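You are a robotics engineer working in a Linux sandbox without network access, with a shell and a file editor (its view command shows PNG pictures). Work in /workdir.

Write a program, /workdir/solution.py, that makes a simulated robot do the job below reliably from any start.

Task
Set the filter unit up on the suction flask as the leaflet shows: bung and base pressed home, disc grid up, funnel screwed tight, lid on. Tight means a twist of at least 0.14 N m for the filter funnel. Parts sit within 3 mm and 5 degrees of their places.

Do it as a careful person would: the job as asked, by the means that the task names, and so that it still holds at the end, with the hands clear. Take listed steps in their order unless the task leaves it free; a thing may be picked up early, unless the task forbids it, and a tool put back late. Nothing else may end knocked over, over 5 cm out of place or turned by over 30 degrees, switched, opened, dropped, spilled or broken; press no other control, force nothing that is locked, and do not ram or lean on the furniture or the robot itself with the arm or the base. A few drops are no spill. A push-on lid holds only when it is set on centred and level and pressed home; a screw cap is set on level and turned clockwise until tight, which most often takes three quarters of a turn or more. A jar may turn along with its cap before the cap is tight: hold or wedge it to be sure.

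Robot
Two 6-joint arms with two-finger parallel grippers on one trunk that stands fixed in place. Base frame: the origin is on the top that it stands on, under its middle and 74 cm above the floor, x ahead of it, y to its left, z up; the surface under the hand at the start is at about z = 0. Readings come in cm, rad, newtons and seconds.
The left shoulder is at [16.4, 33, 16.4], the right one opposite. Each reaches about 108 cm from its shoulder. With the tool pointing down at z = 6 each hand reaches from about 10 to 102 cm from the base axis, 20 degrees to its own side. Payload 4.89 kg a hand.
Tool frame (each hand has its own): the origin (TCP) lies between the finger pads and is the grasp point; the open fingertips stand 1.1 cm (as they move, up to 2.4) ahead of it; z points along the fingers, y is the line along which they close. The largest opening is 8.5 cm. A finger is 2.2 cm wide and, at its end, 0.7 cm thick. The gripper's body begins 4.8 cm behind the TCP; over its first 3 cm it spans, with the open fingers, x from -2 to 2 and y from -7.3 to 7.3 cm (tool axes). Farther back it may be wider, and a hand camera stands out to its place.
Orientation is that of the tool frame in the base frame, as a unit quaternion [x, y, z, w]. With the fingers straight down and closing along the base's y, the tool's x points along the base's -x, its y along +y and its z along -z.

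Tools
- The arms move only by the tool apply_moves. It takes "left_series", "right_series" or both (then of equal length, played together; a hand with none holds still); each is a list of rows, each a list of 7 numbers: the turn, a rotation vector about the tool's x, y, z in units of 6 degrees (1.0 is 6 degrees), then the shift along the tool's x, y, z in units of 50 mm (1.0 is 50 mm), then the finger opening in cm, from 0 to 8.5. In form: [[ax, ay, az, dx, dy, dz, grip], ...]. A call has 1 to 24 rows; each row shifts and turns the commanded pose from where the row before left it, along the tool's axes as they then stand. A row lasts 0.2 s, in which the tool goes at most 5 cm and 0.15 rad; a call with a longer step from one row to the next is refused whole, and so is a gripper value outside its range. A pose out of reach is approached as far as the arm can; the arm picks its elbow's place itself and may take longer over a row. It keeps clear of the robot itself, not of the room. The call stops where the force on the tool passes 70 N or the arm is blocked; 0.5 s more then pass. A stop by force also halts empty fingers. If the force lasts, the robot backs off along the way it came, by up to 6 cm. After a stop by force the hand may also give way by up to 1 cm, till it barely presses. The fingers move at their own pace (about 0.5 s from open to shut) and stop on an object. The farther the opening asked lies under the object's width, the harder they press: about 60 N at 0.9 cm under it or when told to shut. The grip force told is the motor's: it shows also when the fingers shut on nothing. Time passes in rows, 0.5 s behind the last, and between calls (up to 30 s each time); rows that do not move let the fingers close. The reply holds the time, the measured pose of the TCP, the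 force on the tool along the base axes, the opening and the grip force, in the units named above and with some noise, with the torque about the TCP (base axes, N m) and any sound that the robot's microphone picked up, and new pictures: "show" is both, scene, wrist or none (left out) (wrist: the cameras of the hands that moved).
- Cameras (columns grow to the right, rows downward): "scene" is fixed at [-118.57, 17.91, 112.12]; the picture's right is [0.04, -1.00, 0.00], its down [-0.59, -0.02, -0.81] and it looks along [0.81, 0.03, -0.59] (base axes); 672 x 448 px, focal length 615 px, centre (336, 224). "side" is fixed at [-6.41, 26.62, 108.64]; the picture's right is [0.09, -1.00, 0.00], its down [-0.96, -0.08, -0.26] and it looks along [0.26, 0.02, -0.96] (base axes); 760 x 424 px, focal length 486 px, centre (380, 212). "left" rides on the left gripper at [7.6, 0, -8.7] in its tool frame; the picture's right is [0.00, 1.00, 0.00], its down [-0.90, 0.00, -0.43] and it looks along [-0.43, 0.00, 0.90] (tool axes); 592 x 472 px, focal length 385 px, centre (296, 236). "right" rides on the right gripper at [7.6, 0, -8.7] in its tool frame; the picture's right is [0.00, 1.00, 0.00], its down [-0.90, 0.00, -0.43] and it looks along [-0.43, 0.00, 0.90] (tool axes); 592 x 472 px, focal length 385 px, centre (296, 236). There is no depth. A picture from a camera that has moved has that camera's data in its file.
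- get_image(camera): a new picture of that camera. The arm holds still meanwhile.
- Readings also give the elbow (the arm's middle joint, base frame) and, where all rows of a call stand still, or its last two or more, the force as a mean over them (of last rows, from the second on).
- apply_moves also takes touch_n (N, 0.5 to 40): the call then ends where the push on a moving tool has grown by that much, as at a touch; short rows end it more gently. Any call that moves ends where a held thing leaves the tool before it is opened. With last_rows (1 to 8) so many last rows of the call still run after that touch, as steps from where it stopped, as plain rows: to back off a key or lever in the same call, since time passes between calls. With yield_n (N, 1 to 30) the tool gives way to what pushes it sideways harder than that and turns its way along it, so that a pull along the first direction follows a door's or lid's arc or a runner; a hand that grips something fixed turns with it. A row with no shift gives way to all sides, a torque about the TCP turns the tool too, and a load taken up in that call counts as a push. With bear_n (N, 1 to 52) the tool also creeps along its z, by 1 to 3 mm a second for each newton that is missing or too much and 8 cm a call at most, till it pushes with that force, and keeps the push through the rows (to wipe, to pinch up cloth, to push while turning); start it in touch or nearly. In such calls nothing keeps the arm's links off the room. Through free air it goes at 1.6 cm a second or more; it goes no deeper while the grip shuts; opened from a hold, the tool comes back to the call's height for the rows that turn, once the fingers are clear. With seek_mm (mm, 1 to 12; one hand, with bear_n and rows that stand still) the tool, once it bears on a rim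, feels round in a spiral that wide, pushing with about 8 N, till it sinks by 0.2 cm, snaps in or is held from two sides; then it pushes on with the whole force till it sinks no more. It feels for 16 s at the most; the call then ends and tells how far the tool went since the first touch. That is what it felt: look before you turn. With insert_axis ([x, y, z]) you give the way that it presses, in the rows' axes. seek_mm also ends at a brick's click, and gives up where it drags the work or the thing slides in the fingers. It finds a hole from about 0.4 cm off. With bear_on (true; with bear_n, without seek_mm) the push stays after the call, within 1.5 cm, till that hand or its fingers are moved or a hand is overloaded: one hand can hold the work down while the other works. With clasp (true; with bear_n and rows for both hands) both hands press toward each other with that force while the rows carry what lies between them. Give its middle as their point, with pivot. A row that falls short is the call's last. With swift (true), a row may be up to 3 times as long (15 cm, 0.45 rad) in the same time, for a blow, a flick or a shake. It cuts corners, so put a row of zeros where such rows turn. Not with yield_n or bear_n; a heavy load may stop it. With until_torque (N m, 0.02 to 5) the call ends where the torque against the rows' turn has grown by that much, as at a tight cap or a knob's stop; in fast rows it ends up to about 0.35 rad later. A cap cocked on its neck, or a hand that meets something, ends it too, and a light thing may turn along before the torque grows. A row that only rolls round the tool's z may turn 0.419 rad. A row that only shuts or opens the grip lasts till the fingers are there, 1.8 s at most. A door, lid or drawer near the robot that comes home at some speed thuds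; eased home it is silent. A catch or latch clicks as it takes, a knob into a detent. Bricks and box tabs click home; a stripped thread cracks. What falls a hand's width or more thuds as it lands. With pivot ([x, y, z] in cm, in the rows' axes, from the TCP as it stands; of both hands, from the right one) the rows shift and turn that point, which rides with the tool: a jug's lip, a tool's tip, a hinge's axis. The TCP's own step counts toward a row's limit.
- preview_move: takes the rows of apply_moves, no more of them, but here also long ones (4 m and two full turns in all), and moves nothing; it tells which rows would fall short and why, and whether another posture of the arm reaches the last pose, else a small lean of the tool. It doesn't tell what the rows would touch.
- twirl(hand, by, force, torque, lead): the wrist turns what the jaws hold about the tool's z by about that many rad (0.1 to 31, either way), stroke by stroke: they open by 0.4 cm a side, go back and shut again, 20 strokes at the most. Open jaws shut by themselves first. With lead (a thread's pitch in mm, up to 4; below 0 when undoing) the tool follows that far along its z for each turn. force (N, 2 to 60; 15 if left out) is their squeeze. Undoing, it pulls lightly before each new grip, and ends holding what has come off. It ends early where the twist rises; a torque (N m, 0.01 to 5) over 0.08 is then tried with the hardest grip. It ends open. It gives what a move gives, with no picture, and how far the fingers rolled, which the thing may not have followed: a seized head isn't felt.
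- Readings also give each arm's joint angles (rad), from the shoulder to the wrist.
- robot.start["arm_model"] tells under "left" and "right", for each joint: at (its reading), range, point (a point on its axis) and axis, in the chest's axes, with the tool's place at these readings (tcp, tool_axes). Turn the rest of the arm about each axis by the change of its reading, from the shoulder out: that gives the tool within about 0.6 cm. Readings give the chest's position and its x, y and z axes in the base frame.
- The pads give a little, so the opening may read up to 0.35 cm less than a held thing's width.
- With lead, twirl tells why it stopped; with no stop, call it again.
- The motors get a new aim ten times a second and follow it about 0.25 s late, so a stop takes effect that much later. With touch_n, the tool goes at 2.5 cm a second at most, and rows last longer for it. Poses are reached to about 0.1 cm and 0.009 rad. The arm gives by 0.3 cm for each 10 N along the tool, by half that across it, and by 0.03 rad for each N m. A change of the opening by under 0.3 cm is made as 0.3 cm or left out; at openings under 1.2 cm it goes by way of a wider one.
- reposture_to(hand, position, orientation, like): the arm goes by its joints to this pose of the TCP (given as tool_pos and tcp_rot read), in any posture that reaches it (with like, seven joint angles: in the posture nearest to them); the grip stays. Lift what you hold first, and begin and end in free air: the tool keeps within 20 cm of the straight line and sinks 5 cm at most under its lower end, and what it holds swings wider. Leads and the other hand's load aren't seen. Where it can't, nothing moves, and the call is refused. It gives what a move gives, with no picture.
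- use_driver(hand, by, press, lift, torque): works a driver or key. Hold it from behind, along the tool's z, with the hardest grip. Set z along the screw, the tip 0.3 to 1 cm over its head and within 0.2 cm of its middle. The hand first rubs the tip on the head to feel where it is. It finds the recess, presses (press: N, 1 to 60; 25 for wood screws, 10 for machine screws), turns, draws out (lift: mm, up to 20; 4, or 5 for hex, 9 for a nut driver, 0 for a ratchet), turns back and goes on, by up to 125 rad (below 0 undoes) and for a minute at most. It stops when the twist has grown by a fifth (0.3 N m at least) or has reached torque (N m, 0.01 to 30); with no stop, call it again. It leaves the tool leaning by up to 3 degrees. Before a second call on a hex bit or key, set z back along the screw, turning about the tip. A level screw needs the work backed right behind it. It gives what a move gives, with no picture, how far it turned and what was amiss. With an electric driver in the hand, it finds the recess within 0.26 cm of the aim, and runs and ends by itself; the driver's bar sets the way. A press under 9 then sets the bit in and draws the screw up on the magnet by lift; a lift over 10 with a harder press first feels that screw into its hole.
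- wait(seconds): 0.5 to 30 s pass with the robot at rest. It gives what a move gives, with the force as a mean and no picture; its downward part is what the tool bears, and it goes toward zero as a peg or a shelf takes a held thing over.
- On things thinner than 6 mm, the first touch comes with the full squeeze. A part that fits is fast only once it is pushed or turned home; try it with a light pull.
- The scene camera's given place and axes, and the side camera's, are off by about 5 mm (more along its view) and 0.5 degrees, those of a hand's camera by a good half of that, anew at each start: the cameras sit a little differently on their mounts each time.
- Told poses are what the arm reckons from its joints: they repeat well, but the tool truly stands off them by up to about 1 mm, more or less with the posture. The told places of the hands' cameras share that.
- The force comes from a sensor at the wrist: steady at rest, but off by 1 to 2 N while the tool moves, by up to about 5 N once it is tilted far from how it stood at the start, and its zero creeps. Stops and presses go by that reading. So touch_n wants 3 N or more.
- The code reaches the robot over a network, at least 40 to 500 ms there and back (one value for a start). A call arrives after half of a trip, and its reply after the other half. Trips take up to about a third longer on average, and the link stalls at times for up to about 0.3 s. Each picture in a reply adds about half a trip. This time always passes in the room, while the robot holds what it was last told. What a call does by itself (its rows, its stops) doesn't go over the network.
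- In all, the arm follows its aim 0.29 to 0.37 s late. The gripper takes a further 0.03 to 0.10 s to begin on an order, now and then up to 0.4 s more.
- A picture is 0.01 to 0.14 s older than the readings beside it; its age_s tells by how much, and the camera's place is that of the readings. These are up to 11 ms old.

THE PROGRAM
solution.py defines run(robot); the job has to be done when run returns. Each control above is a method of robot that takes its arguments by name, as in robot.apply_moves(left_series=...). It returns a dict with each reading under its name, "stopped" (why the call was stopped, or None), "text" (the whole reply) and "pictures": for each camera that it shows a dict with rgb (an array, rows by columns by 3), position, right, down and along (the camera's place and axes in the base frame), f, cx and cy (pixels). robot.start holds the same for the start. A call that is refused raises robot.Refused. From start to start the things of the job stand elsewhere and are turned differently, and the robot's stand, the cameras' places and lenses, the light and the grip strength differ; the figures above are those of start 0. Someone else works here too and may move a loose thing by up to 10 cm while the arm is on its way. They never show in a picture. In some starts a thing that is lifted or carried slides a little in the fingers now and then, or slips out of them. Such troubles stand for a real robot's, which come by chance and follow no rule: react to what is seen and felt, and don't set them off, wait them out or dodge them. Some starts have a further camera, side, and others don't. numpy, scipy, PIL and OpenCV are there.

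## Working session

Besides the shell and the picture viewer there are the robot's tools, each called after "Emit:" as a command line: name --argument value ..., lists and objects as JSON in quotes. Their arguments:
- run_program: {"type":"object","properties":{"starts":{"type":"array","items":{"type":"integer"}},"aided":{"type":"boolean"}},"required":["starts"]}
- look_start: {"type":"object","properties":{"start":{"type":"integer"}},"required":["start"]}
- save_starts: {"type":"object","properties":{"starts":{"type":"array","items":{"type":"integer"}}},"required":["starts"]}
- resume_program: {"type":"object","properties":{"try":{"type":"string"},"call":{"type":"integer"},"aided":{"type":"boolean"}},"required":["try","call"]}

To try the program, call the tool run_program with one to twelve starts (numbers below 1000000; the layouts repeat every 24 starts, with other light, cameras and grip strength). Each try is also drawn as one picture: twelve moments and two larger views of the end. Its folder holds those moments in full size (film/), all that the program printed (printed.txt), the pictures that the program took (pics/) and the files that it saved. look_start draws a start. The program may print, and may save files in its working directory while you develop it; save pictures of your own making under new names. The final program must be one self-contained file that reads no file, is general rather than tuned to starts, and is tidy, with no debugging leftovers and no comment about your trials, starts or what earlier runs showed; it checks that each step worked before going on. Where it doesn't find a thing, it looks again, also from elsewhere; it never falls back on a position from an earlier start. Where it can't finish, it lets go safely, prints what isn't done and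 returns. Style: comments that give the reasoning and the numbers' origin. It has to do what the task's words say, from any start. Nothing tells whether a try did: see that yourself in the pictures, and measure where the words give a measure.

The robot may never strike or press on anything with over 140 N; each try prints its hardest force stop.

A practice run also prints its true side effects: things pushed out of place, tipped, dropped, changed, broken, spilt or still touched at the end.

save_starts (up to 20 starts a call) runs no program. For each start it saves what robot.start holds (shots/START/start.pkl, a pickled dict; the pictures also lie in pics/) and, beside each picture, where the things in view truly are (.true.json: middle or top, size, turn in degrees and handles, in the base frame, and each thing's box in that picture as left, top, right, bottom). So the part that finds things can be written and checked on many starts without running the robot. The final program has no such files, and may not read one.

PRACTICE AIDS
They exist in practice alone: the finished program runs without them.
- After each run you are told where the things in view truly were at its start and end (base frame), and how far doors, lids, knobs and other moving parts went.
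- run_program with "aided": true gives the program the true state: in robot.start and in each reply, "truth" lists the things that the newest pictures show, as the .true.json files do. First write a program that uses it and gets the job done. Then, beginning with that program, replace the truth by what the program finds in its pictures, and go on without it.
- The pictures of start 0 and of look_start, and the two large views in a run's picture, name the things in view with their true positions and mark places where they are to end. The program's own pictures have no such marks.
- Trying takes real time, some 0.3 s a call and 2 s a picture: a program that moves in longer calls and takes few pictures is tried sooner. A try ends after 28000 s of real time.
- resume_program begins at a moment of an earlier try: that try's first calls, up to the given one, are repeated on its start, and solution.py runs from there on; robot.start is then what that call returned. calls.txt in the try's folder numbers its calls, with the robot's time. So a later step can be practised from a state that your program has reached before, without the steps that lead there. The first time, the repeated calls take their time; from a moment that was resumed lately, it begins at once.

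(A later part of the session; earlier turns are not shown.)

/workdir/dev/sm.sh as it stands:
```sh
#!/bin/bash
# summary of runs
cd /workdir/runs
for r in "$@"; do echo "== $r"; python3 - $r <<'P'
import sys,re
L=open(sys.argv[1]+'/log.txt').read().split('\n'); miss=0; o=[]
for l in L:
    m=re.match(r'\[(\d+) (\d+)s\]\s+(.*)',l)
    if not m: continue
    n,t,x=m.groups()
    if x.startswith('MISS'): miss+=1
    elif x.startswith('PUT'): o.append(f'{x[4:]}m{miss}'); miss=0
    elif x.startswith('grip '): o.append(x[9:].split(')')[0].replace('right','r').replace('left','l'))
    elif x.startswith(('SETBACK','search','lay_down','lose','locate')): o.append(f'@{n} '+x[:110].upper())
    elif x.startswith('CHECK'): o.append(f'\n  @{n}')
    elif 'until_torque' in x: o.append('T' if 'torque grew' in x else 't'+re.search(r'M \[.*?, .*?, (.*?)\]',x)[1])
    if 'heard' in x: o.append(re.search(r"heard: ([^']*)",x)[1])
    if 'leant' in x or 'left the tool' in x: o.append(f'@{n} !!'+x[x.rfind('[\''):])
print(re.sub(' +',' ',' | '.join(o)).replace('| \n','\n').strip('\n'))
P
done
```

Emit:
run_program --starts '[7,9,14,15,16,17,18,19]' --aided true

```text
start 7: the program ran to its end; ended at 708 s after 337 calls; force stops 0; side effects: none; picture: runs/042_start7/film.png
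truly, at the start (base frame, cm): suction flask middle [37.5, -35.9, 5.5], turned 121.0 degrees; filter disc middle [71.3, -41.8, 0.5], turned 89.0 degrees; funnel lid middle [51.9, -15.2, 1.3], turned 151.0 degrees; silicone bung middle [57.7, -23.2, 1.4], turned -166.0 degrees; filter base middle [55.9, -52.0, 2.8], turned -108.0 degrees; filter funnel middle [41.8, -49.4, 2.8], turned 24.0 degrees; filter leaflet middle [30.6, -69.0, 13.3], turned 133.0 degrees; stem holder middle [68.2, -54.1, 1.8], turned 135.0 degrees; green oxygen sensor middle [23.6, -8.1, 4.3], turned 135.0 degrees; blue acidity sensor middle [21.1, -5.5, 4.3], turned 135.0 degrees; yellow turbidity sensor middle [18.5, -3.0, 4.3], turned 135.0 degrees; red conductivity sensor middle [16.0, -0.4, 4.3], turned 135.0 degrees; sensor holder middle [17.0, -1.4, 2.5], turned 135.0 degrees; wiper shaft middle [13.4, 2.1, 5.5], turned 135.0 degrees
truly, at the end (base frame, cm): suction flask middle [37.9, -35.9, 5.5], turned 105.0 degrees; filter disc middle [38.0, -36.1, 15.9], turned 77.0 degrees; funnel lid middle [37.9, -36.1, 23.3], turned 15.0 degrees; silicone bung middle [37.9, -36.1, 11.1], turned 145.0 degrees; filter base middle [37.9, -36.1, 11.7], turned -49.0 degrees; filter funnel middle [37.9, -36.1, 18.7], turned -172.0 degrees
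Trouble with the base: it slipped out of the fingers.
The filter unit is set up.
stack 6 calls 337 real 1000 cpu 169

start 9: the program ran to its end; ended at 688 s after 302 calls; force stops 1, the hardest at 81 N; side effects: none; picture: runs/042_start9/film.png
truly, at the start (base frame, cm): suction flask middle [38.8, -27.0, 5.5], turned -143.0 degrees; filter disc middle [24.4, -21.8, 0.5], turned 85.0 degrees; funnel lid middle [20.5, -38.6, 1.3], turned -18.0 degrees; silicone bung middle [39.4, -42.6, 1.4], turned 98.0 degrees; filter base middle [25.9, -4.8, 2.8], turned 110.0 degrees; filter funnel middle [29.6, -58.5, 2.8], turned -108.0 degrees; filter leaflet middle [51.2, -4.1, 13.3], turned -52.0 degrees; green oxygen sensor middle [61.2, -62.6, 4.3], turned -45.0 degrees
truly, at the end (base frame, cm): suction flask middle [39.4, -27.0, 5.5], turned -173.0 degrees; filter disc middle [39.7, -26.9, 15.9], turned 44.0 degrees; funnel lid middle [39.7, -27.0, 23.3], turned 143.0 degrees; silicone bung middle [39.7, -26.9, 11.1], turned 94.0 degrees; filter base middle [39.7, -26.9, 11.7], turned 117.0 degrees; filter funnel middle [39.7, -26.9, 18.7], turned 39.0 degrees
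The filter unit is set up.
stack 6 calls 302 real 995 cpu 152

start 14: the program ran to its end; ended at 548 s after 287 calls; force stops 0; side effects: none; picture: runs/042_start14/film.png
truly, at the start (base frame, cm): suction flask middle [20.1, 14.7, 5.5], turned -98.0 degrees; filter disc middle [19.5, 4.8, 0.5], turned 83.0 degrees; funnel lid middle [39.5, 10.2, 1.3], turned 24.0 degrees; silicone bung middle [9.9, 16.9, 1.4], turned -62.0 degrees; filter base middle [39.0, 26.5, 2.8], turned 93.0 degrees; filter funnel middle [13.7, 27.2, 2.8], turned -148.0 degrees; filter leaflet middle [58.0, 23.0, 13.3], turned -81.0 degrees; stem holder middle [25.0, 41.5, 1.8], turned -90.0 degrees; green oxygen sensor middle [24.0, -22.6, 4.3], turned -90.0 degrees; blue acidity sensor middle [24.0, -26.2, 4.3], turned -90.0 degrees; yellow turbidity sensor middle [24.0, -29.8, 4.3], turned -90.0 degrees
truly, at the end (base frame, cm): suction flask middle [20.2, 14.4, 5.5], turned -108.0 degrees; filter disc middle [20.3, 14.6, 15.9], turned 79.0 degrees; funnel lid middle [20.3, 14.5, 23.3], turned 8.0 degrees; silicone bung middle [20.3, 14.6, 11.1], turned -77.0 degrees; filter base middle [20.3, 14.6, 11.7], turned -141.0 degrees; filter funnel middle [20.3, 14.6, 18.7], turned 57.0 degrees
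The filter unit is set up.
stack 6 calls 287 real 839 cpu 131

start 15: the program ran to its end; ended at 704 s after 333 calls; force stops 0; side effects: none; picture: runs/042_start15/film.png
truly, at the start (base frame, cm): suction flask middle [25.6, 22.4, 5.5], turned -163.0 degrees; filter disc middle [27.3, 42.9, 0.5], turned -61.0 degrees; funnel lid middle [26.9, -2.9, 1.3], turned -87.0 degrees; silicone bung middle [26.7, 31.7, 1.4], turned 2.0 degrees; filter base middle [13.9, 18.8, 2.8], turned 60.0 degrees; filter funnel middle [37.9, 35.5, 2.8], turned -57.0 degrees; filter leaflet middle [58.8, 28.2, 13.3], turned -87.0 degrees; green oxygen sensor middle [24.0, -12.6, 4.3], turned -90.0 degrees; blue acidity sensor middle [24.0, -16.2, 4.3], turned -90.0 degrees; yellow turbidity sensor middle [24.0, -19.8, 4.3], turned -90.0 degrees; scrap tray middle [21.0, 98.0, 1.4], turned -90.0 degrees; stem holder middle [25.0, 51.5, 1.8], turned -90.0 degrees; red conductivity sensor middle [24.0, -23.4, 4.3], turned -90.0 degrees
truly, at the end (base frame, cm): suction flask middle [25.3, 22.4, 5.5], turned -164.0 degrees; filter disc middle [25.6, 22.5, 15.9], turned 36.0 degrees; funnel lid middle [25.6, 22.4, 23.3], turned -72.0 degrees; silicone bung middle [25.6, 22.5, 11.1], turned -1.0 degrees; filter base middle [25.6, 22.5, 11.7], turned -112.0 degrees; filter funnel middle [25.6, 22.5, 18.7], turned 141.0 degrees
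The filter unit is set up.
stack 6 calls 333 real 982 cpu 141

start 16: the program ran to its end; ended at 936 s after 576 calls; force stops 0; side effects: none; picture: runs/042_start16/film.png
truly, at the start (base frame, cm): suction flask middle [54.8, 21.4, 5.5], turned -94.0 degrees; filter disc middle [38.4, 36.9, 0.5], turned 116.0 degrees; funnel lid middle [72.1, 25.6, 1.3], turned 118.0 degrees; silicone bung middle [47.1, 40.0, 1.4], turned 21.0 degrees; filter base middle [40.3, 46.4, 2.8], turned -74.0 degrees; filter funnel middle [63.9, 35.9, 2.8], turned -41.0 degrees; filter leaflet middle [37.5, 71.9, 13.3], turned 54.0 degrees
truly, at the end (base frame, cm): suction flask middle [54.9, 21.5, 5.5], turned -93.0 degrees; filter disc middle [43.9, 4.4, 0.5], turned 64.0 degrees; funnel lid middle [72.1, 25.6, 1.3], turned 118.0 degrees; silicone bung middle [54.9, 21.7, 11.1], turned 37.0 degrees; filter base middle [54.9, 21.7, 11.7], turned 110.0 degrees; filter funnel middle [63.9, 35.9, 2.8], turned -41.0 degrees; stem holder middle [37.8, 23.7, 1.8], turned 45.0 degrees
Trouble with the base: it slipped out of the fingers.
Trouble with the base: it slipped out of the fingers.
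Trouble with the disc: it did not go into its seat.
Trouble with the disc: it did not go into its seat.
too many Slipped('it slipped out of the fingers')
stack 3 calls 576 real 1251 cpu 162

start 17: the program ran to its end; ended at 815 s after 338 calls; force stops 0; side effects: none; picture: runs/042_start17/film.png
truly, at the start (base frame, cm): suction flask middle [19.5, -26.9, 5.5], turned 23.0 degrees; filter disc middle [35.4, -41.2, 0.5], turned 131.0 degrees; funnel lid middle [41.3, -18.6, 1.3], turned -93.0 degrees; silicone bung middle [27.3, -50.0, 1.4], turned 68.0 degrees; filter base middle [28.7, -13.9, 2.8], turned 5.0 degrees; filter funnel middle [50.0, -40.2, 2.8], turned -124.0 degrees; filter leaflet middle [47.0, 1.6, 13.3], turned -40.0 degrees; stem holder middle [13.1, -13.1, 1.8], turned -45.0 degrees
truly, at the end (base frame, cm): suction flask middle [19.9, -26.8, 5.5], turned 7.0 degrees; filter disc middle [19.7, -26.9, 15.9], turned -51.0 degrees; funnel lid middle [19.7, -27.0, 23.3], turned -108.0 degrees; silicone bung middle [19.7, -26.9, 11.1], turned 81.0 degrees; filter base middle [19.7, -26.9, 11.7], turned 66.0 degrees; filter funnel middle [19.7, -26.9, 18.7], turned -51.0 degrees
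The filter unit is set up.
stack 6 calls 338 real 1094 cpu 159

start 18: the program ran to its end; ended at 609 s after 316 calls; force stops 0; side effects: none; picture: runs/042_start18/film.png
truly, at the start (base frame, cm): suction flask middle [32.0, -31.2, 5.5], turned -74.0 degrees; filter disc middle [36.7, -16.3, 0.5], turned 21.0 degrees; funnel lid middle [14.7, -21.8, 1.3], turned -13.0 degrees; silicone bung middle [26.2, -49.8, 1.4], turned -50.0 degrees; filter base middle [24.0, -8.1, 2.8], turned -175.0 degrees; filter funnel middle [49.6, -34.3, 2.8], turned -102.0 degrees; filter leaflet middle [52.3, -5.1, 13.3], turned -50.0 degrees; green oxygen sensor middle [54.2, -55.6, 4.3], turned -45.0 degrees; blue acidity sensor middle [56.7, -58.1, 4.3], turned -45.0 degrees; yellow turbidity sensor middle [59.3, -60.7, 4.3], turned -45.0 degrees; red conductivity sensor middle [61.8, -63.2, 4.3], turned -45.0 degrees; wiper shaft middle [64.4, -65.7, 5.5], turned -45.0 degrees; sensor holder middle [60.8, -62.2, 2.5], turned -45.0 degrees; wiper brush middle [67.7, -69.0, 4.0], turned -45.0 degrees; stem holder middle [9.5, -9.5, 1.8], turned -45.0 degrees
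truly, at the end (base frame, cm): suction flask middle [32.6, -31.6, 5.5], turned -92.0 degrees; filter disc middle [32.6, -31.4, 15.9], turned -22.0 degrees; funnel lid middle [32.5, -31.3, 23.3], turned 1.0 degrees; silicone bung middle [32.6, -31.4, 11.1], turned 139.0 degrees; filter base middle [32.6, -31.4, 11.7], turned 46.0 degrees; filter funnel middle [32.6, -31.4, 18.7], turned 77.0 degrees
The filter unit is set up.
stack 6 calls 316 real 925 cpu 149

start 19: the program ran to its end; ended at 395 s after 195 calls; force stops 0; side effects: wj stem holder is still touched; picture: runs/042_start19/film.png
truly, at the start (base frame, cm): suction flask middle [51.6, -51.1, 5.5], turned -179.0 degrees; filter disc middle [71.7, -34.5, 0.5], turned -79.0 degrees; funnel lid middle [25.5, -22.8, 1.3], turned 61.0 degrees; silicone bung middle [45.3, -12.6, 1.4], turned 11.0 degrees; filter base middle [62.4, -29.9, 2.8], turned 179.0 degrees; filter funnel middle [40.8, -34.8, 2.8], turned 165.0 degrees; filter leaflet middle [32.9, -61.4, 13.3], turned 133.0 degrees; green oxygen sensor middle [23.6, -8.1, 4.3], turned 135.0 degrees; blue acidity sensor middle [21.1, -5.5, 4.3], turned 135.0 degrees; yellow turbidity sensor middle [18.5, -3.0, 4.3], turned 135.0 degrees; red conductivity sensor middle [16.0, -0.4, 4.3], turned 135.0 degrees; sensor holder middle [17.0, -1.4, 2.5], turned 135.0 degrees; stem holder middle [68.2, -54.1, 1.8], turned 135.0 degrees; wiper shaft middle [13.4, 2.1, 5.5], turned 135.0 degrees
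truly, at the end (base frame, cm): suction flask middle [51.6, -51.1, 5.5], turned -179.0 degrees; filter disc middle [72.0, -34.5, 0.5], turned -76.0 degrees; funnel lid middle [25.5, -22.8, 1.3], turned 61.0 degrees; silicone bung middle [51.8, -51.1, 11.1], turned -119.0 degrees; filter base middle [77.2, -52.1, 1.9], turned 155.0 degrees; filter funnel middle [40.8, -34.8, 2.8], turned 165.0 degrees; stem holder middle [68.2, -54.1, 1.8], turned 135.0 degrees; scrap tray middle [103.9, -84.1, 1.4], turned 135.0 degrees; filter leaflet middle [32.9, -61.4, 13.3], turned 133.0 degrees
Trouble with the base: it slipped out of the fingers.
Trouble with the base: the fingers did not get hold of it.
Trouble with the base: the fingers did not get hold of it.
Trouble with the base: the fingers did not get hold of it.
too many Setback('the fingers did not get hold of it')
stack 2 calls 195 real 647 cpu 115
```

```bash
cd /workdir && dev/sm.sh 042_start{7,9,14,15,16,17,18,19}
```

```text
== 042_start7
 @0 | l -0 c1.4 | bung [-0. -0.02 9.76]m0 | snap 
 @124 | r 60 c4.8 | @140 !!['st 5: the held thing left the tool'] | @140 SETBACK SLIPPED('IT SLIPPED OUT OF THE FINGERS') 
 @141 | @141 LOCATE BASE | @141 SEARCH BASE | r 105 c13.4 | @166 LAY_DOWN RIGHT | base [19.51 8.4 2.68]m0 | r 30 c1.4 | base [0.1 0.09 7.71]m0 | snap 
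 @212 | r -0 c1.7 | disc [-0.03 0.01 15.53]m0 
 @241 | @241 LOCATE FUNNEL | @241 SEARCH FUNNEL | r 30 c1.4 | funnel [ 0.08 0.04 15.21]m0 | r -0 c1.0 | t0.04 | T | T 
 @305 | l 15 c1.9 | lid [ 0.01 -0.07 21.94]m0
== 042_start9
 @0 | r -0 c2.1 | bung [-0.02 0.01 9.8 ]m0 | snap | @125 !!['st 3: the held thing left the tool'] 
 @126 | r 45 c1.8 | base [-0.01 0.02 7.75]m0 | snap 
 @166 | r -15 c11.0 | @177 LAY_DOWN RIGHT | disc [-6.12 11.82 0. ]m0 | r -0 c1.4 | disc [ 0. 0.04 15.4 ]m0 
 @215 | r 60 c2.1 | funnel [-0.03 -0.01 15.23]m0 | r -0 c0.9 | t0.02 | T | T 
 @266 | r 30 c2.4 | lid [ 0.02 -0.06 21.97]m0
== 042_start14
 @0 | l 15 c2.9 | bung [ 0.08 -0.02 9.92]m0 | snap 
 @114 | l 60 c2.1 | snap | base [-0.01 -0.11 7.69]m0 
 @154 | l -0 c2.1 | disc [ 0.11 0.06 15.43]m3 
 @201 | l 60 c4.3 | funnel [ 0.02 -0.01 15.25]m0 | l -0 c1.4 | t0.04 | T | T 
 @254 | l -0 c0.8 | lid [ 0.07 -0.04 21.97]m0
== 042_start15
 @0 | r -0 c1.6 | bung [-0.02 0.06 9.82]m0 | snap 
 @116 | l 60 c3.7 | base [-0.07 -0.04 7.79]m0 | snap 
 @161 | r -15 c11.3 | @173 LAY_DOWN RIGHT | disc [-16.46 -5.04 -0.04]m0 | r -0 c1.4 | disc [ 0.05 0.18 15.41]m7 
 @248 | r 75 c2.4 | funnel [ 0.02 0.04 15.21]m0 | r -0 c0.8 | t0.03 | T | T 
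 @302 | r -0 c0.9 | lid [ 0.03 0.01 21.98]m0
== 042_start16
 @0 | l -0 c1.5 | bung [0.03 0.01 9.88]m0 | snap 
 @115 | l 135 c10.9 | @125 LAY_DOWN LEFT | thud | @127 !!['heard: thud', 'st 14: the held thing left the tool'] | @127 SETBACK SLIPPED('IT SLIPPED OUT OF THE FINGERS') 
 @128 | @128 LOCATE BASE | @128 SEARCH BASE | l 75 c4.4 | @157 !!['st 10: the held thing left the tool'] | @157 SETBACK SLIPPED('IT SLIPPED OUT OF THE FINGERS') 
 @158 | @158 LOCATE BASE | @158 SEARCH BASE | l 30 c1.7 | snap | base [ 0.02 -0.01 7.67]m0 | @211 !!['st 5: the held thing left the tool'] 
 @213 | l -0 c1.5 | @388 SETBACK SETBACK('IT DID NOT GO INTO ITS SEAT') 
 @390 | @556 SETBACK SETBACK('IT DID NOT GO INTO ITS SEAT') 
 @558 | @559 LAY_DOWN LEFT | disc [-16.78 -21.82 0.05]m60 | l -0 c1.4 | @576 !!['st 5: the held thing left the tool'] | @576 SETBACK SLIPPED('IT SLIPPED OUT OF THE FINGERS')
== 042_start17
 @0 | r 45 c5.1 | bung [ 0.02 0.02 10.14]m0 | snap 
 @139 | r 75 c4.0 | snap | base [-0.1 0.26 7.72]m0 
 @179 | r -30 c11.8 | @190 LAY_DOWN RIGHT | disc [11.65 14.01 -0.08]m0 | r -0 c1.8 | disc [ 0.05 -0.06 15.57]m0 
 @227 | r -120 c13.2 | @237 LAY_DOWN RIGHT | funnel [-27.69 10.79 2.84]m0 | r 45 c1.9 | funnel [-0.09 0.06 15.22]m0 | r -0 c0.9 | t0.03 | T | T 
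 @301 | r -0 c0.9 | lid [-0.09 0.01 21.95]m1
== 042_start18
 @0 | r 15 c2.8 | bung [-0.04 -0.07 9.84]m0 | snap 
 @136 | r 60 c2.4 | base [0.13 0.08 7.78]m0 | snap 
 @174 | r -0 c1.5 | disc [-0.05 0.05 15.44]m2 
 @213 | r 45 c1.4 | funnel [-0.08 -0.05 15.28]m0 | r -0 c1.2 | t0.04 | T | T 
 @261 | @261 LOCATE LID | @261 SEARCH LID | r 15 c3.7 | lid [-0.05 0.09 21.95]m0
== 042_start19
 @0 | l 45 c3.6 | bung [-0.07 0.05 10.16]m0 | snap | @124 !!['st 5: the held thing left the tool'] 
 @126 | r 45 c2.8 | @137 !!['st 8: the held thing left the tool'] | @137 SETBACK SLIPPED('IT SLIPPED OUT OF THE FINGERS') 
 @138 | @138 LOCATE BASE | @138 SEARCH BASE | r 60 c3.4 | @160 SETBACK SETBACK('THE FINGERS DID NOT GET HOLD OF IT') 
 @163 | r -60 c4.9 | @172 SETBACK SETBACK('THE FINGERS DID NOT GET HOLD OF IT') 
 @175 | r 60 c6.9 | @184 SETBACK SETBACK('THE FINGERS DID NOT GET HOLD OF IT') 
 @187 | r -90 c7.4 | @195 SETBACK SETBACK('THE FINGERS DID NOT GET HOLD OF IT')
```

View /workdir/runs/042_start16/film.png

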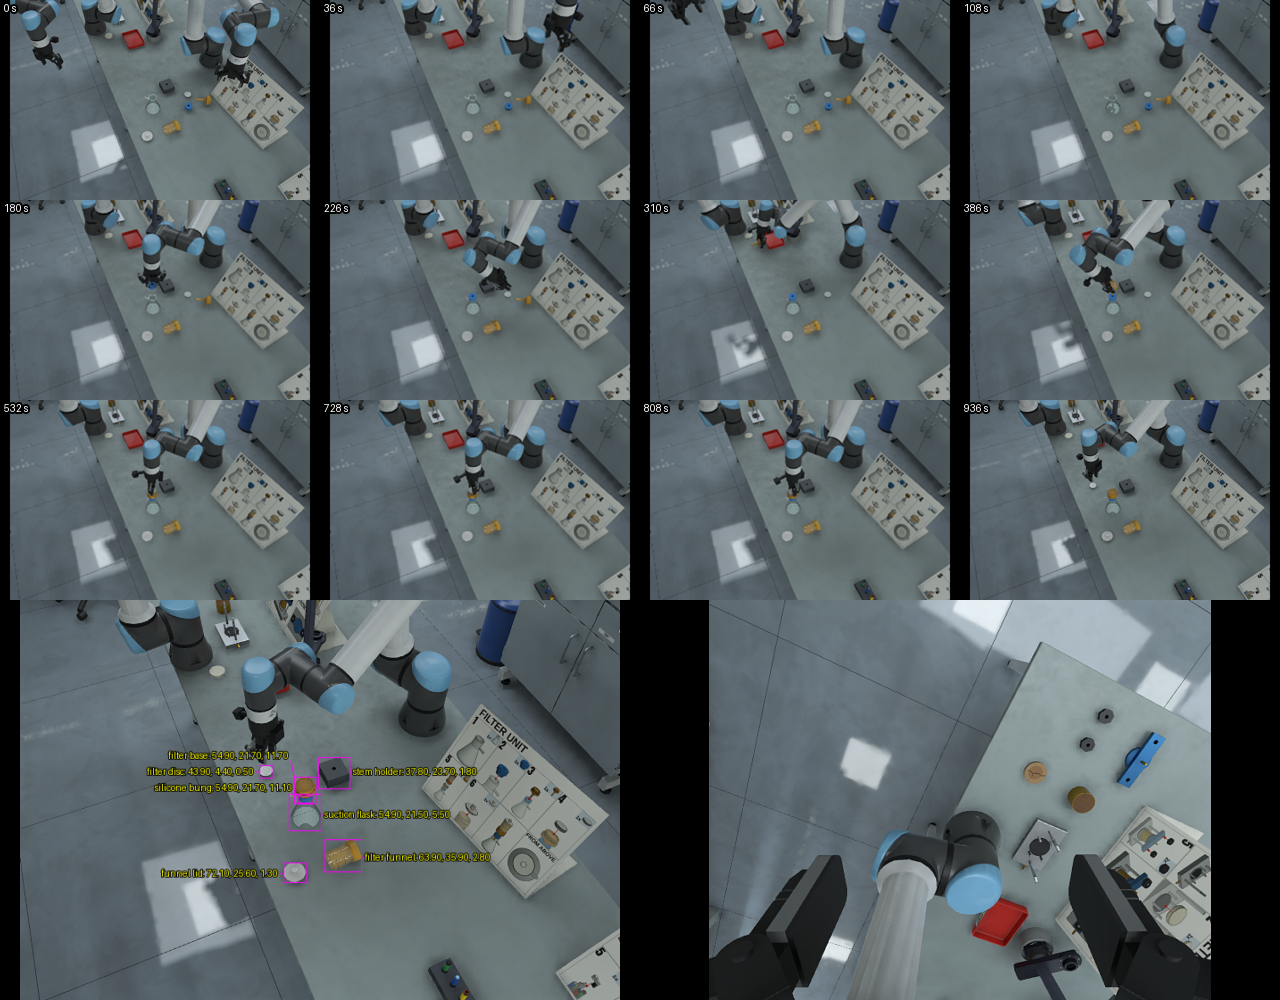

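View /workdir/runs/042_start19/film.png

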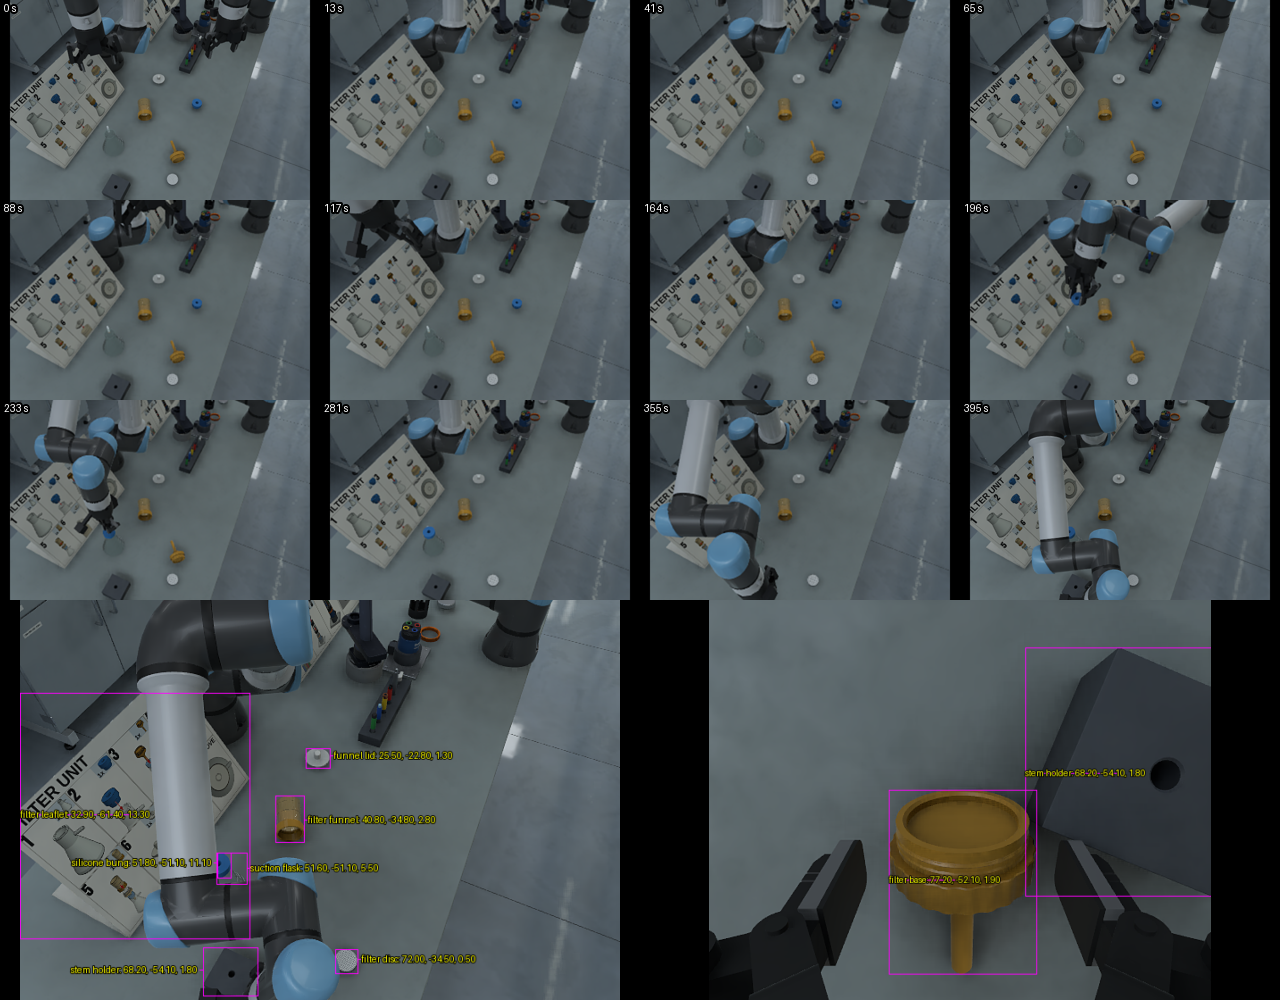

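```bash
cd /workdir && awk -F'[][ ]' '$2>=196 && $2<=290' runs/042_start16/log.txt | cut -c1-230
```

```text
[198 668s]   l {'touch_n': 20.0} n24 g4.8 [55.03, 21.52, 17.26] F [0.2, -0.2, 1.1] M [-0.07, 0.05, 0.06] op 5.48 27.7 
[199 675s]   l {'touch_n': 20.0} n24 g4.8 [55.01, 21.54, 14.86] F [0.2, -0.4, 3.3] M [-0.08, 0.01, 0.05] op 5.48 28.1 
[200 678s]   l {'touch_n': 20.0} n21 g4.8 [55.03, 21.51, 14.74] F [-0.1, -0.7, 2.8] M [-0.05, -0.02, 0.02] op 5.48 28.1 ['heard: snap', 'st 10: TOUCH']
[201 680s] hold base ['0.64', '0.65'] 245 [ 0.    0.   -0.01 -0.05  0.13  0.03] [54.81 21.85 11.73] tilt 0.1 z 7.63 TRUE [54.9, 21.7, 11.7] y110.0 t0 z7.6
[201 680s]     PUT base [ 0.02 -0.01  7.67]
[201 680s] let_go left
[203 683s] press_home base
[207 690s] inspect True base 1 s0.86 n152 [54.81 21.7  11.72] tilt 2.0 z 7.62 TRUE [54.9, 21.7, 11.7] y110.0 t0 z7.6
[209 694s]   l {'touch_n': 4.0} n23 g1.2 [54.85, 21.8, 17.89] F [0.3, 0.1, 1.8] M [-0.02, 0.06, 0.03] op 1.2 0.0 ['st 14: TOUCH']
[210 698s]   l {'bear_n': 50.0, 'insert_axis': [-0.002292667166145348, -0.005545613773608119, 0.9999819947604751]} n10 g1.2 [54.87, 21.79, 17.87] F [-12.2, 1.9, 50.7] M [-0.01, 0.43, 0.01] op 1.2 4.7 
[211 700s]   l {'bear_n': 3.0, 'insert_axis': [-0.002292667166145348, -0.005545613773608119, 0.9999819947604751]} n6 g1.2 [54.88, 21.81, 17.89] F [0.1, -0.1, 1.7] M [-0.01, 0.02, 0.01] op 1.07 0.0 ['st 5: the held thing left the t
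[211 700s] let_go left
[213 703s] CHECKPOINT
[213 703s] make_room
[213 704s] pick_up disc
[215 708s] confirm disc True 1 m0.94 s0.94 n58 [38.38 36.92  0.46] tilt 0.0 z 0.01 TRUE [38.4, 36.9, 0.5] y116.0 t0 z0.0
[218 711s] confirm disc True 1 m0.84 s0.84 n80 [38.36 36.93  0.47] tilt 0.0 z 0.02 TRUE [38.4, 36.9, 0.5] y116.0 t0 z0.0
[218 711s] grip way(left -0 c1.5) disc
[220 715s]   l {'touch_n': 6.0} n21 g5.9 [38.4, 36.91, 2.52] F [0.4, -0.3, 1.5] M [0.06, 0.08, 0.01] op 5.96 0.0 
[221 718s]   l {} n3 g3.4 [38.39, 36.91, 2.55] F [0.4, -0.9, 1.0] M [0.13, 0.09, 0.02] op 4.07 28.1 
[222 720s] deliver left disc
[223 722s] hold disc ['0.66', '0.68'] 88 [-0.09 -0.   -0.09  0.06  0.02 -0.  ] [38.31 36.97  3.45] tilt 0.3 z 3.00 TRUE [38.3, 36.9, 3.5] y116.0 t0 z3.1
[225 727s] confirm base True 1 m0.84 s0.84 n129 [54.88 21.83 11.69] tilt 0.0 z 7.59 TRUE [54.9, 21.7, 11.7] y110.0 t0 z7.6
[226 729s] set_on left disc
[227 730s] hold disc ['0.72', '0.75'] 88 [ 0.01  0.   -0.02  0.02 -0.02 -0.  ] [54.92 21.84 19.29] tilt 0.5 z 18.84 TRUE [54.9, 21.7, 19.3] y88.0 t1 z18.9
[229 733s] hold disc ['0.77', '0.78'] 88 [ 0.01  0.   -0.01  0.01  0.07 -0.  ] [54.88 21.79 17.8 ] tilt 0.1 z 17.35 TRUE [54.9, 21.7, 17.8] y88.0 t0 z17.4
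[229 733s] confirm base True 1 m0.73 s0.87 n128 [54.87 21.84 11.69] tilt 0.0 z 7.59 TRUE [54.9, 21.7, 11.7] y110.0 t0 z7.6
[229 734s] confirm base True 2 m0.84 s0.84 n258 [54.87 21.84 11.69] tilt 0.0 z 7.59 TRUE [54.9, 21.7, 11.7] y110.0 t0 z7.6
[231 737s] hold disc ['0.77', '0.77'] 88 [ 0.    0.   -0.01  0.    0.06 -0.  ] [54.82 21.86 17.15] tilt 0.0 z 16.70 TRUE [54.8, 21.8, 17.2] y88.0 t0 z16.7
[231 737s] confirm base True 1 m0.62 s0.84 n133 [54.86 21.84 11.69] tilt 0.0 z 7.59 TRUE [54.9, 21.7, 11.7] y110.0 t0 z7.6
[231 738s] confirm base True 2 m0.67 s0.85 n260 [54.86 21.84 11.68] tilt 0.0 z 7.58 TRUE [54.9, 21.7, 11.7] y110.0 t0 z7.6
[235 744s]   l {'touch_n': 4.0} n14 g3.4 [54.92, 21.79, 18.14] F [-0.1, -0.5, 2.1] M [0.06, 0.0, 0.01] op 4.07 26.7 ['st 8: TOUCH']
[235 744s]     MISS [ 0.06  0.01 -0.  ] z 15.61 next [-0.05 -0.03  0.  ]
[240 750s]   l {'touch_n': 4.0} n15 g3.4 [54.84, 21.74, 18.15] F [0.0, 0.2, 1.2] M [0.0, 0.03, 0.02] op 4.07 27.3 ['st 9: TOUCH']
[240 750s]     MISS [-0.04 -0.05 -0.  ] z 15.62 next [-0.05  0.1   0.  ]
[245 756s]   l {'touch_n': 4.0} n14 g3.4 [54.79, 21.91, 18.23] F [0.7, -1.2, 0.9] M [0.11, 0.01, 0.0] op 4.07 26.6 ['st 7: TOUCH']
[245 756s]     MISS [-0.06  0.13 -0.  ] z 15.70 next [ 0.07 -0.12  0.  ]
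[250 761s]   l {'touch_n': 4.0} n14 g3.4 [54.97, 21.64, 18.23] F [-0.2, 0.6, 1.8] M [-0.08, 0.04, 0.02] op 4.07 26.9 ['st 6: TOUCH']
[250 761s]     MISS [ 0.08 -0.13 -0.  ] z 15.70 next [-0.12  0.    0.  ]
[252 764s] hold disc ['0.77', '0.77'] 88 [ 0.01  0.   -0.01 -0.   -0.19 -0.  ] [54.95 21.69 17.15] tilt 0.2 z 16.70 TRUE [55.0, 21.6, 17.1] y88.0 t1 z16.7
[252 764s] confirm base True 1 m0.59 s0.83 n129 [54.86 21.82 11.69] tilt 0.0 z 7.59 TRUE [54.9, 21.7, 11.7] y110.0 t0 z7.6
[252 764s] confirm base True 1 m0.59 s0.83 n130 [54.86 21.82 11.69] tilt 0.0 z 7.59 TRUE [54.9, 21.7, 11.7] y110.0 t0 z7.6
[256 770s]   l {'touch_n': 4.0} n14 g3.4 [54.84, 21.78, 18.13] F [0.2, -0.3, 1.3] M [0.02, 0.01, 0.02] op 4.07 27.6 ['st 9: TOUCH']
[256 770s]     MISS [-0.03  0.   -0.  ] z 15.61 next [0.07 0.12 0.  ]
[261 777s]   l {'touch_n': 4.0} n14 g3.4 [54.96, 21.92, 18.26] F [0.1, -0.6, 1.7] M [0.05, 0.01, 0.02] op 4.07 27.2 ['st 6: TOUCH']
[261 777s]     MISS [ 0.08  0.17 -0.  ] z 15.74 next [-0.15  0.    0.  ]
[266 784s]   l {'touch_n': 4.0} n14 g3.4 [54.82, 21.81, 18.14] F [0.4, -0.2, 1.7] M [-0.01, 0.0, 0.03] op 4.07 27.2 ['st 8: TOUCH']
[266 784s]     MISS [-0.04  0.06 -0.  ] z 15.62 next [-0.15 -0.05  0.  ]
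[271 791s]   l {'touch_n': 4.0} n14 g3.4 [54.82, 21.78, 18.13] F [0.0, -0.2, 1.7] M [0.03, -0.01, 0.02] op 4.07 27.5 ['st 7: TOUCH']
[271 791s]     MISS [-0.05  0.   -0.  ] z 15.61 next [-0.08 -0.15  0.  ]
[273 793s] hold disc ['0.76', '0.75'] 86 [ 0.01 -0.   -0.01 -0.03 -0.49 -0.  ] [54.74 21.8  17.13] tilt 0.2 z 16.68 TRUE [54.7, 21.7, 17.1] y89.0 t1 z16.6
[273 794s] confirm base True 1 m0.60 s0.84 n130 [54.87 21.84 11.69] tilt 0.0 z 7.59 TRUE [54.9, 21.7, 11.7] y110.0 t0 z7.6
[273 794s] confirm base True 1 m0.60 s0.85 n130 [54.86 21.83 11.69] tilt 0.0 z 7.59 TRUE [54.9, 21.7, 11.7] y110.0 t0 z7.6
[277 800s]   l {'touch_n': 4.0} n14 g3.4 [54.83, 21.69, 18.23] F [0.3, 0.5, 1.1] M [0.03, -0.01, 0.03] op 4.07 26.9 ['st 7: TOUCH']
[277 800s]     MISS [-0.04 -0.12 -0.  ] z 15.72 next [0.17 0.   0.  ]
[282 806s]   l {'touch_n': 4.0} n15 g3.4 [55.11, 21.78, 18.31] F [-0.2, 0.1, 1.8] M [-0.02, 0.01, 0.01] op 4.07 28.5 ['st 6: TOUCH']
[282 806s]     MISS [ 0.24 -0.03  0.  ] z 15.80 next [-0.17 -0.03  0.  ]
[287 813s]   l {'touch_n': 4.0} n15 g3.4 [54.72, 21.79, 18.15] F [0.8, 0.2, 2.4] M [-0.03, 0.06, 0.01] op 4.07 28.2 ['st 8: TOUCH']
[287 813s]     MISS [-0.15 -0.02 -0.  ] z 15.64 next [0.15 0.05 0.  ]
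```

```bash
cd /workdir && cat src/56_holds.py src/60_rig.py src/52_parts.py
```

```text
# ---------------------------------------------------------------------------
# Where each part goes, and the ways to hold it.
# ---------------------------------------------------------------------------

TOUCH = 4.0     # N: just over what the force sensor is off by while the tool moves
# The part that takes it, and the heights of its foot over the bench: where it meets that part's
# rim, under which it has surely gone in, where it rests unpressed, and where it is home.
# slack is how far off the middle it still goes in, under a push of so many N: a taper guides bung and
# stem if they are pushed firmly, the others would only tilt. The order is the leaflet's.
Seat = collections.namedtuple("Seat", "carrier rim entered loose home slack push")
SEATS = {BUNG: Seat(FLASK, 11.0, 10.3, 9.8, 9.7, 0.22, 10.0),
         BASE: Seat(BUNG, 12.4, 9.0, 7.7, 7.6, 0.2, 20.0),
         DISC: Seat(BASE, 15.8, 15.6, 15.4, 15.4, 0.09, TOUCH),
         FUNNEL: Seat(BASE, 15.8, 15.5, 15.2, 14.75, 0.11, TOUCH),
         LID: Seat(FUNNEL, 22.55, 22.25, 22.0, 22.0, 0.2, TOUCH)}
PLAY = 1.8      # by how much the fingers open wider than what they go round


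class Hold:
    """A way to hold a part, the same from every side of its axis.

    The pads meet it at height, where it has that width, depth behind their
    tips. lean is the angle between the fingers and the part's downward axis,
    positive with the camera toward its foot. Where the part is low, a leaning
    pad meets it aside from its middle, so that its corner stays off the bench.
    cost tells how unhandy the hold is for setting the part on; None if unfit.
    """

    def __init__(self, width, height, depth=0.0, aside=0.0, lean=0.0, cost=None):
        self.width, self.cost = width, cost
        self.contact = np.array([aside * np.sign(round(np.sin(2 * lean), 3)), 0, fingertip(width) - depth])
        # The tool in the part's frame.
        self.tool = shift(height * Z) @ turn(lean * Y) @ frame(np.zeros(3), -Z, X) @ shift(-self.contact)

    def suits(self, part):
        """Whether the part stays off the palm, the knuckles and the camera."""
        balls = np.vstack([gripper_balls(self.width), CAMERA_BALLS])
        balls = balls[balls[:, 3] > 2]
        gaps = distance_to_cylinders(apply(self.tool, balls[:, :3]), part.cylinders(np.eye(4)))
        return np.all(gaps > balls[:, 3] + 0.3)


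def holds_of(part):
    for degrees in range(-165, 181, 15):
        lean, steep = degrees * DEG, abs(degrees)
        # A long part's foot is seen best from a camera that leans toward it.
        long_cost = abs(degrees - 35) / 30 if steep <= 90 else None
        # A short one hides its seat from a camera that leans the other way.
        short_cost = max(degrees / 25, -degrees / 12) if steep <= 45 else None
        if part is FLASK and steep <= 90:
            yield Hold(4.2, 10.4, 1.0, 0.0, lean)
        if part is BUNG:
            yield Hold(4.2, 2.05, 0.8, 0.3, lean, short_cost)
        if part is BASE:
            yield Hold(5.5, 6.55, 1.3, 0.0, lean, long_cost)
        if part is DISC:
            # The tips end 0.4 cm over its foot, which is as deep as it sinks into the base.
            yield Hold(4.1, 0.7 if steep <= 90 else 0.2, 0.3, 0.7, lean, 0 if steep == 0 else None)
        if part is FUNNEL:
            yield Hold(5.35, 6.0, 1.3, 0.0, lean, long_cost)
            yield Hold(5.76, 1.0, 1.2, 0.0, lean)
        if part is LID and steep <= 45:
            yield Hold(1.6, 2.1, 0.8, 0.5, lean, short_cost)
        if part is LID and steep > 45:
            yield Hold(5.7, 0.8, 0.6, 0.4, lean)


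def makeshifts(part):
    """Holds by the very fingertips, just to get a part out of a corner."""
    places = {BUNG: [(4.2, 2.05)], BASE: [(5.5, 6.55), (1.0, 2.5)], DISC: [(4.1, 0.8)],
              FUNNEL: [(5.45, 7.0), (5.76, 0.8)], LID: [(1.6, 2.1)]}[part]
    holds = [Hold(width, height, 0.6, 0.7 * (part.height < 3), lean)
             for width, height in places for lean in circle(36) - 175 * DEG]
    return [hold for hold in holds if hold.suits(part)]


HOLDS = {part: [hold for hold in holds_of(part) if hold.suits(part)] for part in PARTS}
# For screwing, the funnel is taken from above, as deep as the knuckles allow.
TWIST = Hold(5.4, FUNNEL.height, 2.6)
# ---------------------------------------------------------------------------
# Driving the robot.
# ---------------------------------------------------------------------------

def balls_along(cylinders):
    return np.array([np.r_[c[:3] + t * c[3:6], c[7]] for c in cylinders
                     for t in np.linspace(-c[6], c[6], int(2 * c[6] / c[7]) + 3)[1:-1]])


FIXED_BALLS = balls_along(MAST + COLUMN["left"] + COLUMN["right"])


def steps_along(poses):
    return [inv(a) @ b for a, b in zip(poses, poses[1:])]


class Rig:
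    """The robot's calls and its latest readings, in terms of poses."""

    def __init__(self, robot):
        self.robot, self.readings = robot, robot.start
        self.grip = {hand: WIDE_OPEN for hand in HANDS}
        self.mount = {}     # for each hand camera, its true pose in the frame of the told one
        self.fixed_cameras = [name for name in robot.start["pictures"] if name not in HANDS]
        self.latest, self.snaps = {}, 0
        self.bumps = {hand: [] for hand in HANDS}     # joints at which an arm was stopped, and their weights
        self.open_handed = {hand: [] for hand in HANDS}     # views that show the fingers wide open

    def joints(self, hand):
        return np.delete(self.readings[hand + "_joint angles"], 2)      # the third is a dummy

    def pose(self, hand):
        pose = shift(self.readings[hand + "_tool_pos"])
        pose[:3, :3] = Rotation.from_quat(self.readings[hand + "_tcp_rot"]).as_matrix()
        return pose

    def opening(self, hand):
        return float(np.clip(self.readings[hand + "_opening"], 0, WIDE_OPEN))

    def force(self, hand):
        return np.array(self.readings[hand + "_force"])

    def balls(self, of_the_arm=SEEN_BALLS, **postures):
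        """The whole robot as it stands, or with an arm in another posture."""
        balls = [FIXED_BALLS]
        for hand in HANDS:
            centres, radii = robot_balls(hand, postures.get(hand, self.joints(hand)),
                                         gripper_balls(self.opening(hand)), of_the_arm)
            balls.append(np.c_[centres[0], radii])
        return np.vstack(balls)

    def look(self, camera):
        shot = self.robot.get_image(camera=camera)["pictures"][camera]
        view = View(camera, np.ascontiguousarray(shot["rgb"], np.uint8),
                    frame(shot["position"], shot["along"], shot["right"]), float(shot["f"]),
                    np.array([shot["cx"], shot["cy"]]) - 0.5, self.balls())    # pixels count from 0
        view.pose = view.told @ self.mount.get(camera, np.eye(4))
        self.latest[camera] = view
        if camera in HANDS and self.opening(camera) > WIDE_OPEN - 0.1:
            self.open_handed[camera] = self.open_handed[camera][-30:] + [copy.copy(view)]
        return view

    def calibrate(self, hand):
        self.mount[hand] = mount_of(self.open_handed[hand], WIDE_OPEN)[0]

    def rows(self, hand, steps):
        return [[*map(float, rotvec(step) / (6 * DEG)), *map(float, step[:3, 3] / 5.0),
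                 float(self.grip[hand])] for step in steps]

    def send(self, hand, steps, **options):
        """One call, of steps that each begin where the last ends. Gives why it stopped, or None."""
        self.readings = self.robot.apply_moves(**{hand + "_series": self.rows(hand, steps)}, **options)
        remarks = self.readings["text"].split("\n")
        self.snaps += sum(remark.startswith("heard") and "snap" in remark for remark in remarks)
        return self.readings["stopped"] or next((remark for remark in remarks if "leant" in remark), None)

    def play(self, hand, poses):
        """Along the poses, with a last row at rest to let the arm catch up. Gives what was amiss, or None."""
        poses = [self.pose(hand), *poses, poses[-1]]
        for k in range(0, len(poses) - 1, 24):
            stretch = poses[k:k + 25]
            stopped = self.send(hand, steps_along(stretch))
            if stopped or unlikeness(self.pose(hand), stretch[-1]) > 0.35:
                return stopped or "the arm fell short of its aim"
        return None

    def follow(self, hand, poses):
        """Through free air along the poses; and back again if the air isn't free after all."""
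        before = self.joints(hand)
        amiss = self.play(hand, poses)
        if amiss and "left the tool" in amiss:
            raise Slipped("it slipped out of the fingers")
        if amiss:
            moving = 2 if "upper arm" in amiss else 3 if "forearm" in amiss else 6
            self.bumps[hand].append((self.joints(hand), LEVER * (np.arange(6) < moving)))
            self.play(hand, self.poses_to(hand, before))
            raise Blocked(amiss)

    def straight(self, hand, goal, stride=2.0):
        change = inv(self.pose(hand)) @ goal
        steps = int(max(norm(change[:3, 3]) / stride, norm(rotvec(change)) / 0.1)) + 1
        self.follow(hand, line(self.pose(hand), goal, steps))

    def move_by(self, hand, offset):
        self.straight(hand, shift(offset) @ self.pose(hand), 0.7)

    def poses_to(self, hand, joints):
        """Tool poses along a straight move of the joints, under a row's limits of 5 cm and 0.15 rad apart."""
        poses, fine = [self.pose(hand)], tool_poses(hand, between(self.joints(hand), joints, 0.4))
        for pose in fine[:-1]:
            step = inv(poses[-1]) @ pose
            if norm(step[:3, 3]) > 3.8 or np.trace(step) < 2 + 2 * np.cos(0.105):
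                poses.append(pose)
        return poses[1:] + [fine[-1]]

    def go(self, hand, joints):
        self.follow(hand, self.poses_to(hand, joints))

    def feel(self, hand, way, stride, force):
        """Goes the way (base axes) until the push has grown by force. Tells whether it did."""
        count = int(norm(way) / stride) + 1
        step = shift(way @ self.pose(hand)[:3, :3] / count)
        for done in range(0, count, 24):
            if self.send(hand, [step] * min(24, count - done), touch_n=force):
                return True
        return False

    def set_grip(self, hand, opening):
        self.grip[hand] = float(np.clip(opening, 0, WIDE_OPEN))
        self.rest(hand, 3)

    def rest(self, hand, rows, **options):
        self.send(hand, [np.eye(4)] * rows, **options)
# ---------------------------------------------------------------------------
# The parts, as measured in close-up pictures. Each stands as it is assembled,
# with its foot at height 0.
# ---------------------------------------------------------------------------

class Part:
    """A part of the unit.

    profile is its outside in (radius, height), and hollow goes on from there
    round the inside. rests are the tilts of its axis, in degrees, at which it
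    can lie on the bench: one for each side of its convex hull.
    """

    def __init__(self, name, colour, profile, hollow, rims, rests, opaque=None):
        self.name, self.colour, self.rests = name, colour, rests
        self.profile = np.array(profile, float)
        self.radius, self.height = self.profile.max(0)
        self.walls = [(a, b) for a, b in zip(profile, profile[1:]) if b[1] - a[1] > 0.25]
        self.solid = Solid(rims, self.walls, [profile + hollow] if opaque is None else opaque)
        self.bulk = Solid([], [], [profile + [(0, self.height), (0, 0)]])    # for what it hides

    def middle(self, pose):
        return apply(pose, self.height / 2 * Z)

    def resting(self, spot, tilt, yaw):
        """Its pose on the bench, with its middle over spot."""
        axis = np.sin(tilt) * heading(yaw) + np.cos(tilt) * Z
        lift = np.max(self.profile @ [np.sin(tilt), -np.cos(tilt)])
        return frame(flat(spot - self.height / 2 * axis) + lift * Z, axis)

    def cylinders(self, pose):
        return [cylinder(apply(pose, z0 * Z), apply(pose, z1 * Z), max(r0, r1))
                for (r0, z0), (r1, z1) in self.walls]


FLASK = Part("flask", None,
             profile=[(4.35, 0), (4.35, 0.2), (4.35, 0.4), (4.35, 0.65), (2.05, 7.4), (2.02, 10.6),
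                      (2.12, 10.6), (2.12, 11.0)],
             hollow=[], opaque=[], rests=[0],
             rims=[(4.32, 0.7), (2.12, 11.0), (1.7, 10.9)])
BARB_HEIGHT, BARB_REACH = 8.2, 4.9      # the flask's hose barb
BUNG = Part("bung", "blue",
            profile=[(1.48, 0), (1.76, 1.3), (2.1, 1.3), (2.1, 2.7)],
            hollow=[(0.66, 2.7), (0.48, 2.4), (0.48, 0)], rests=[0, 64.5, 90, 180],
            rims=[(2.1, 2.7), (0.66, 2.7), (2.1, 1.3), (1.48, 0)])
BASE = Part("base", "orange",
            profile=[(0.37, 0), (0.495, 0.1), (0.495, 4.8), (1.1, 4.8), (1.1, 5.4), (0.85, 5.4), (2.77, 6.0),
                     (2.77, 7.1), (2.45, 7.1), (2.45, 8.2)],
            hollow=[(2.2, 8.2), (2.12, 7.8), (0, 7.8), (0, 0)], rests=[90, 67.5, 105, 180],
            rims=[(2.45, 8.2), (2.2, 8.2), (2.76, 7.1), (2.77, 6.0), (1.1, 5.37), (1.08, 4.8), (0.37, 0)])
DISC = Part("disc", "white",
            profile=[(2.05, 0), (2.05, 0.9)], hollow=[(0, 0.9), (0, 0)], rests=[0, 90, 180],
            rims=[(1.99, 0.88), (2.04, 0)])
FUNNEL = Part("funnel", "orange",
              profile=[(2.88, 0), (2.88, 1.63), (2.41, 2.15), (2.75, 7.8)], hollow=[],
              opaque=[[(2.59, 0), (2.88, 0), (2.88, 1.63), (2.41, 2.15), (1.8, 2.15), (2.5, 1.3)]],
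              rests=[91, 0, 180],
              rims=[(2.74, 7.8), (2.88, 0), (2.59, 0), (2.89, 1.63), (2.43, 2.15),
                    (2.57, 4.46), (2.72, 6.7)])     # the last two are its graduation marks
LID = Part("lid", "white",
           profile=[(2.2, 0), (2.4, 0.6), (2.85, 0.6), (2.85, 0.95), (0.79, 1.0), (0.79, 2.5), (0.68, 2.6)],
           hollow=[(0, 2.6), (0, 0)], rests=[0, 142, 180],
           rims=[(2.85, 0.95), (2.84, 0.6), (0.68, 2.6), (2.2, 0)])
PARTS = [FLASK, BUNG, BASE, DISC, FUNNEL, LID]
```

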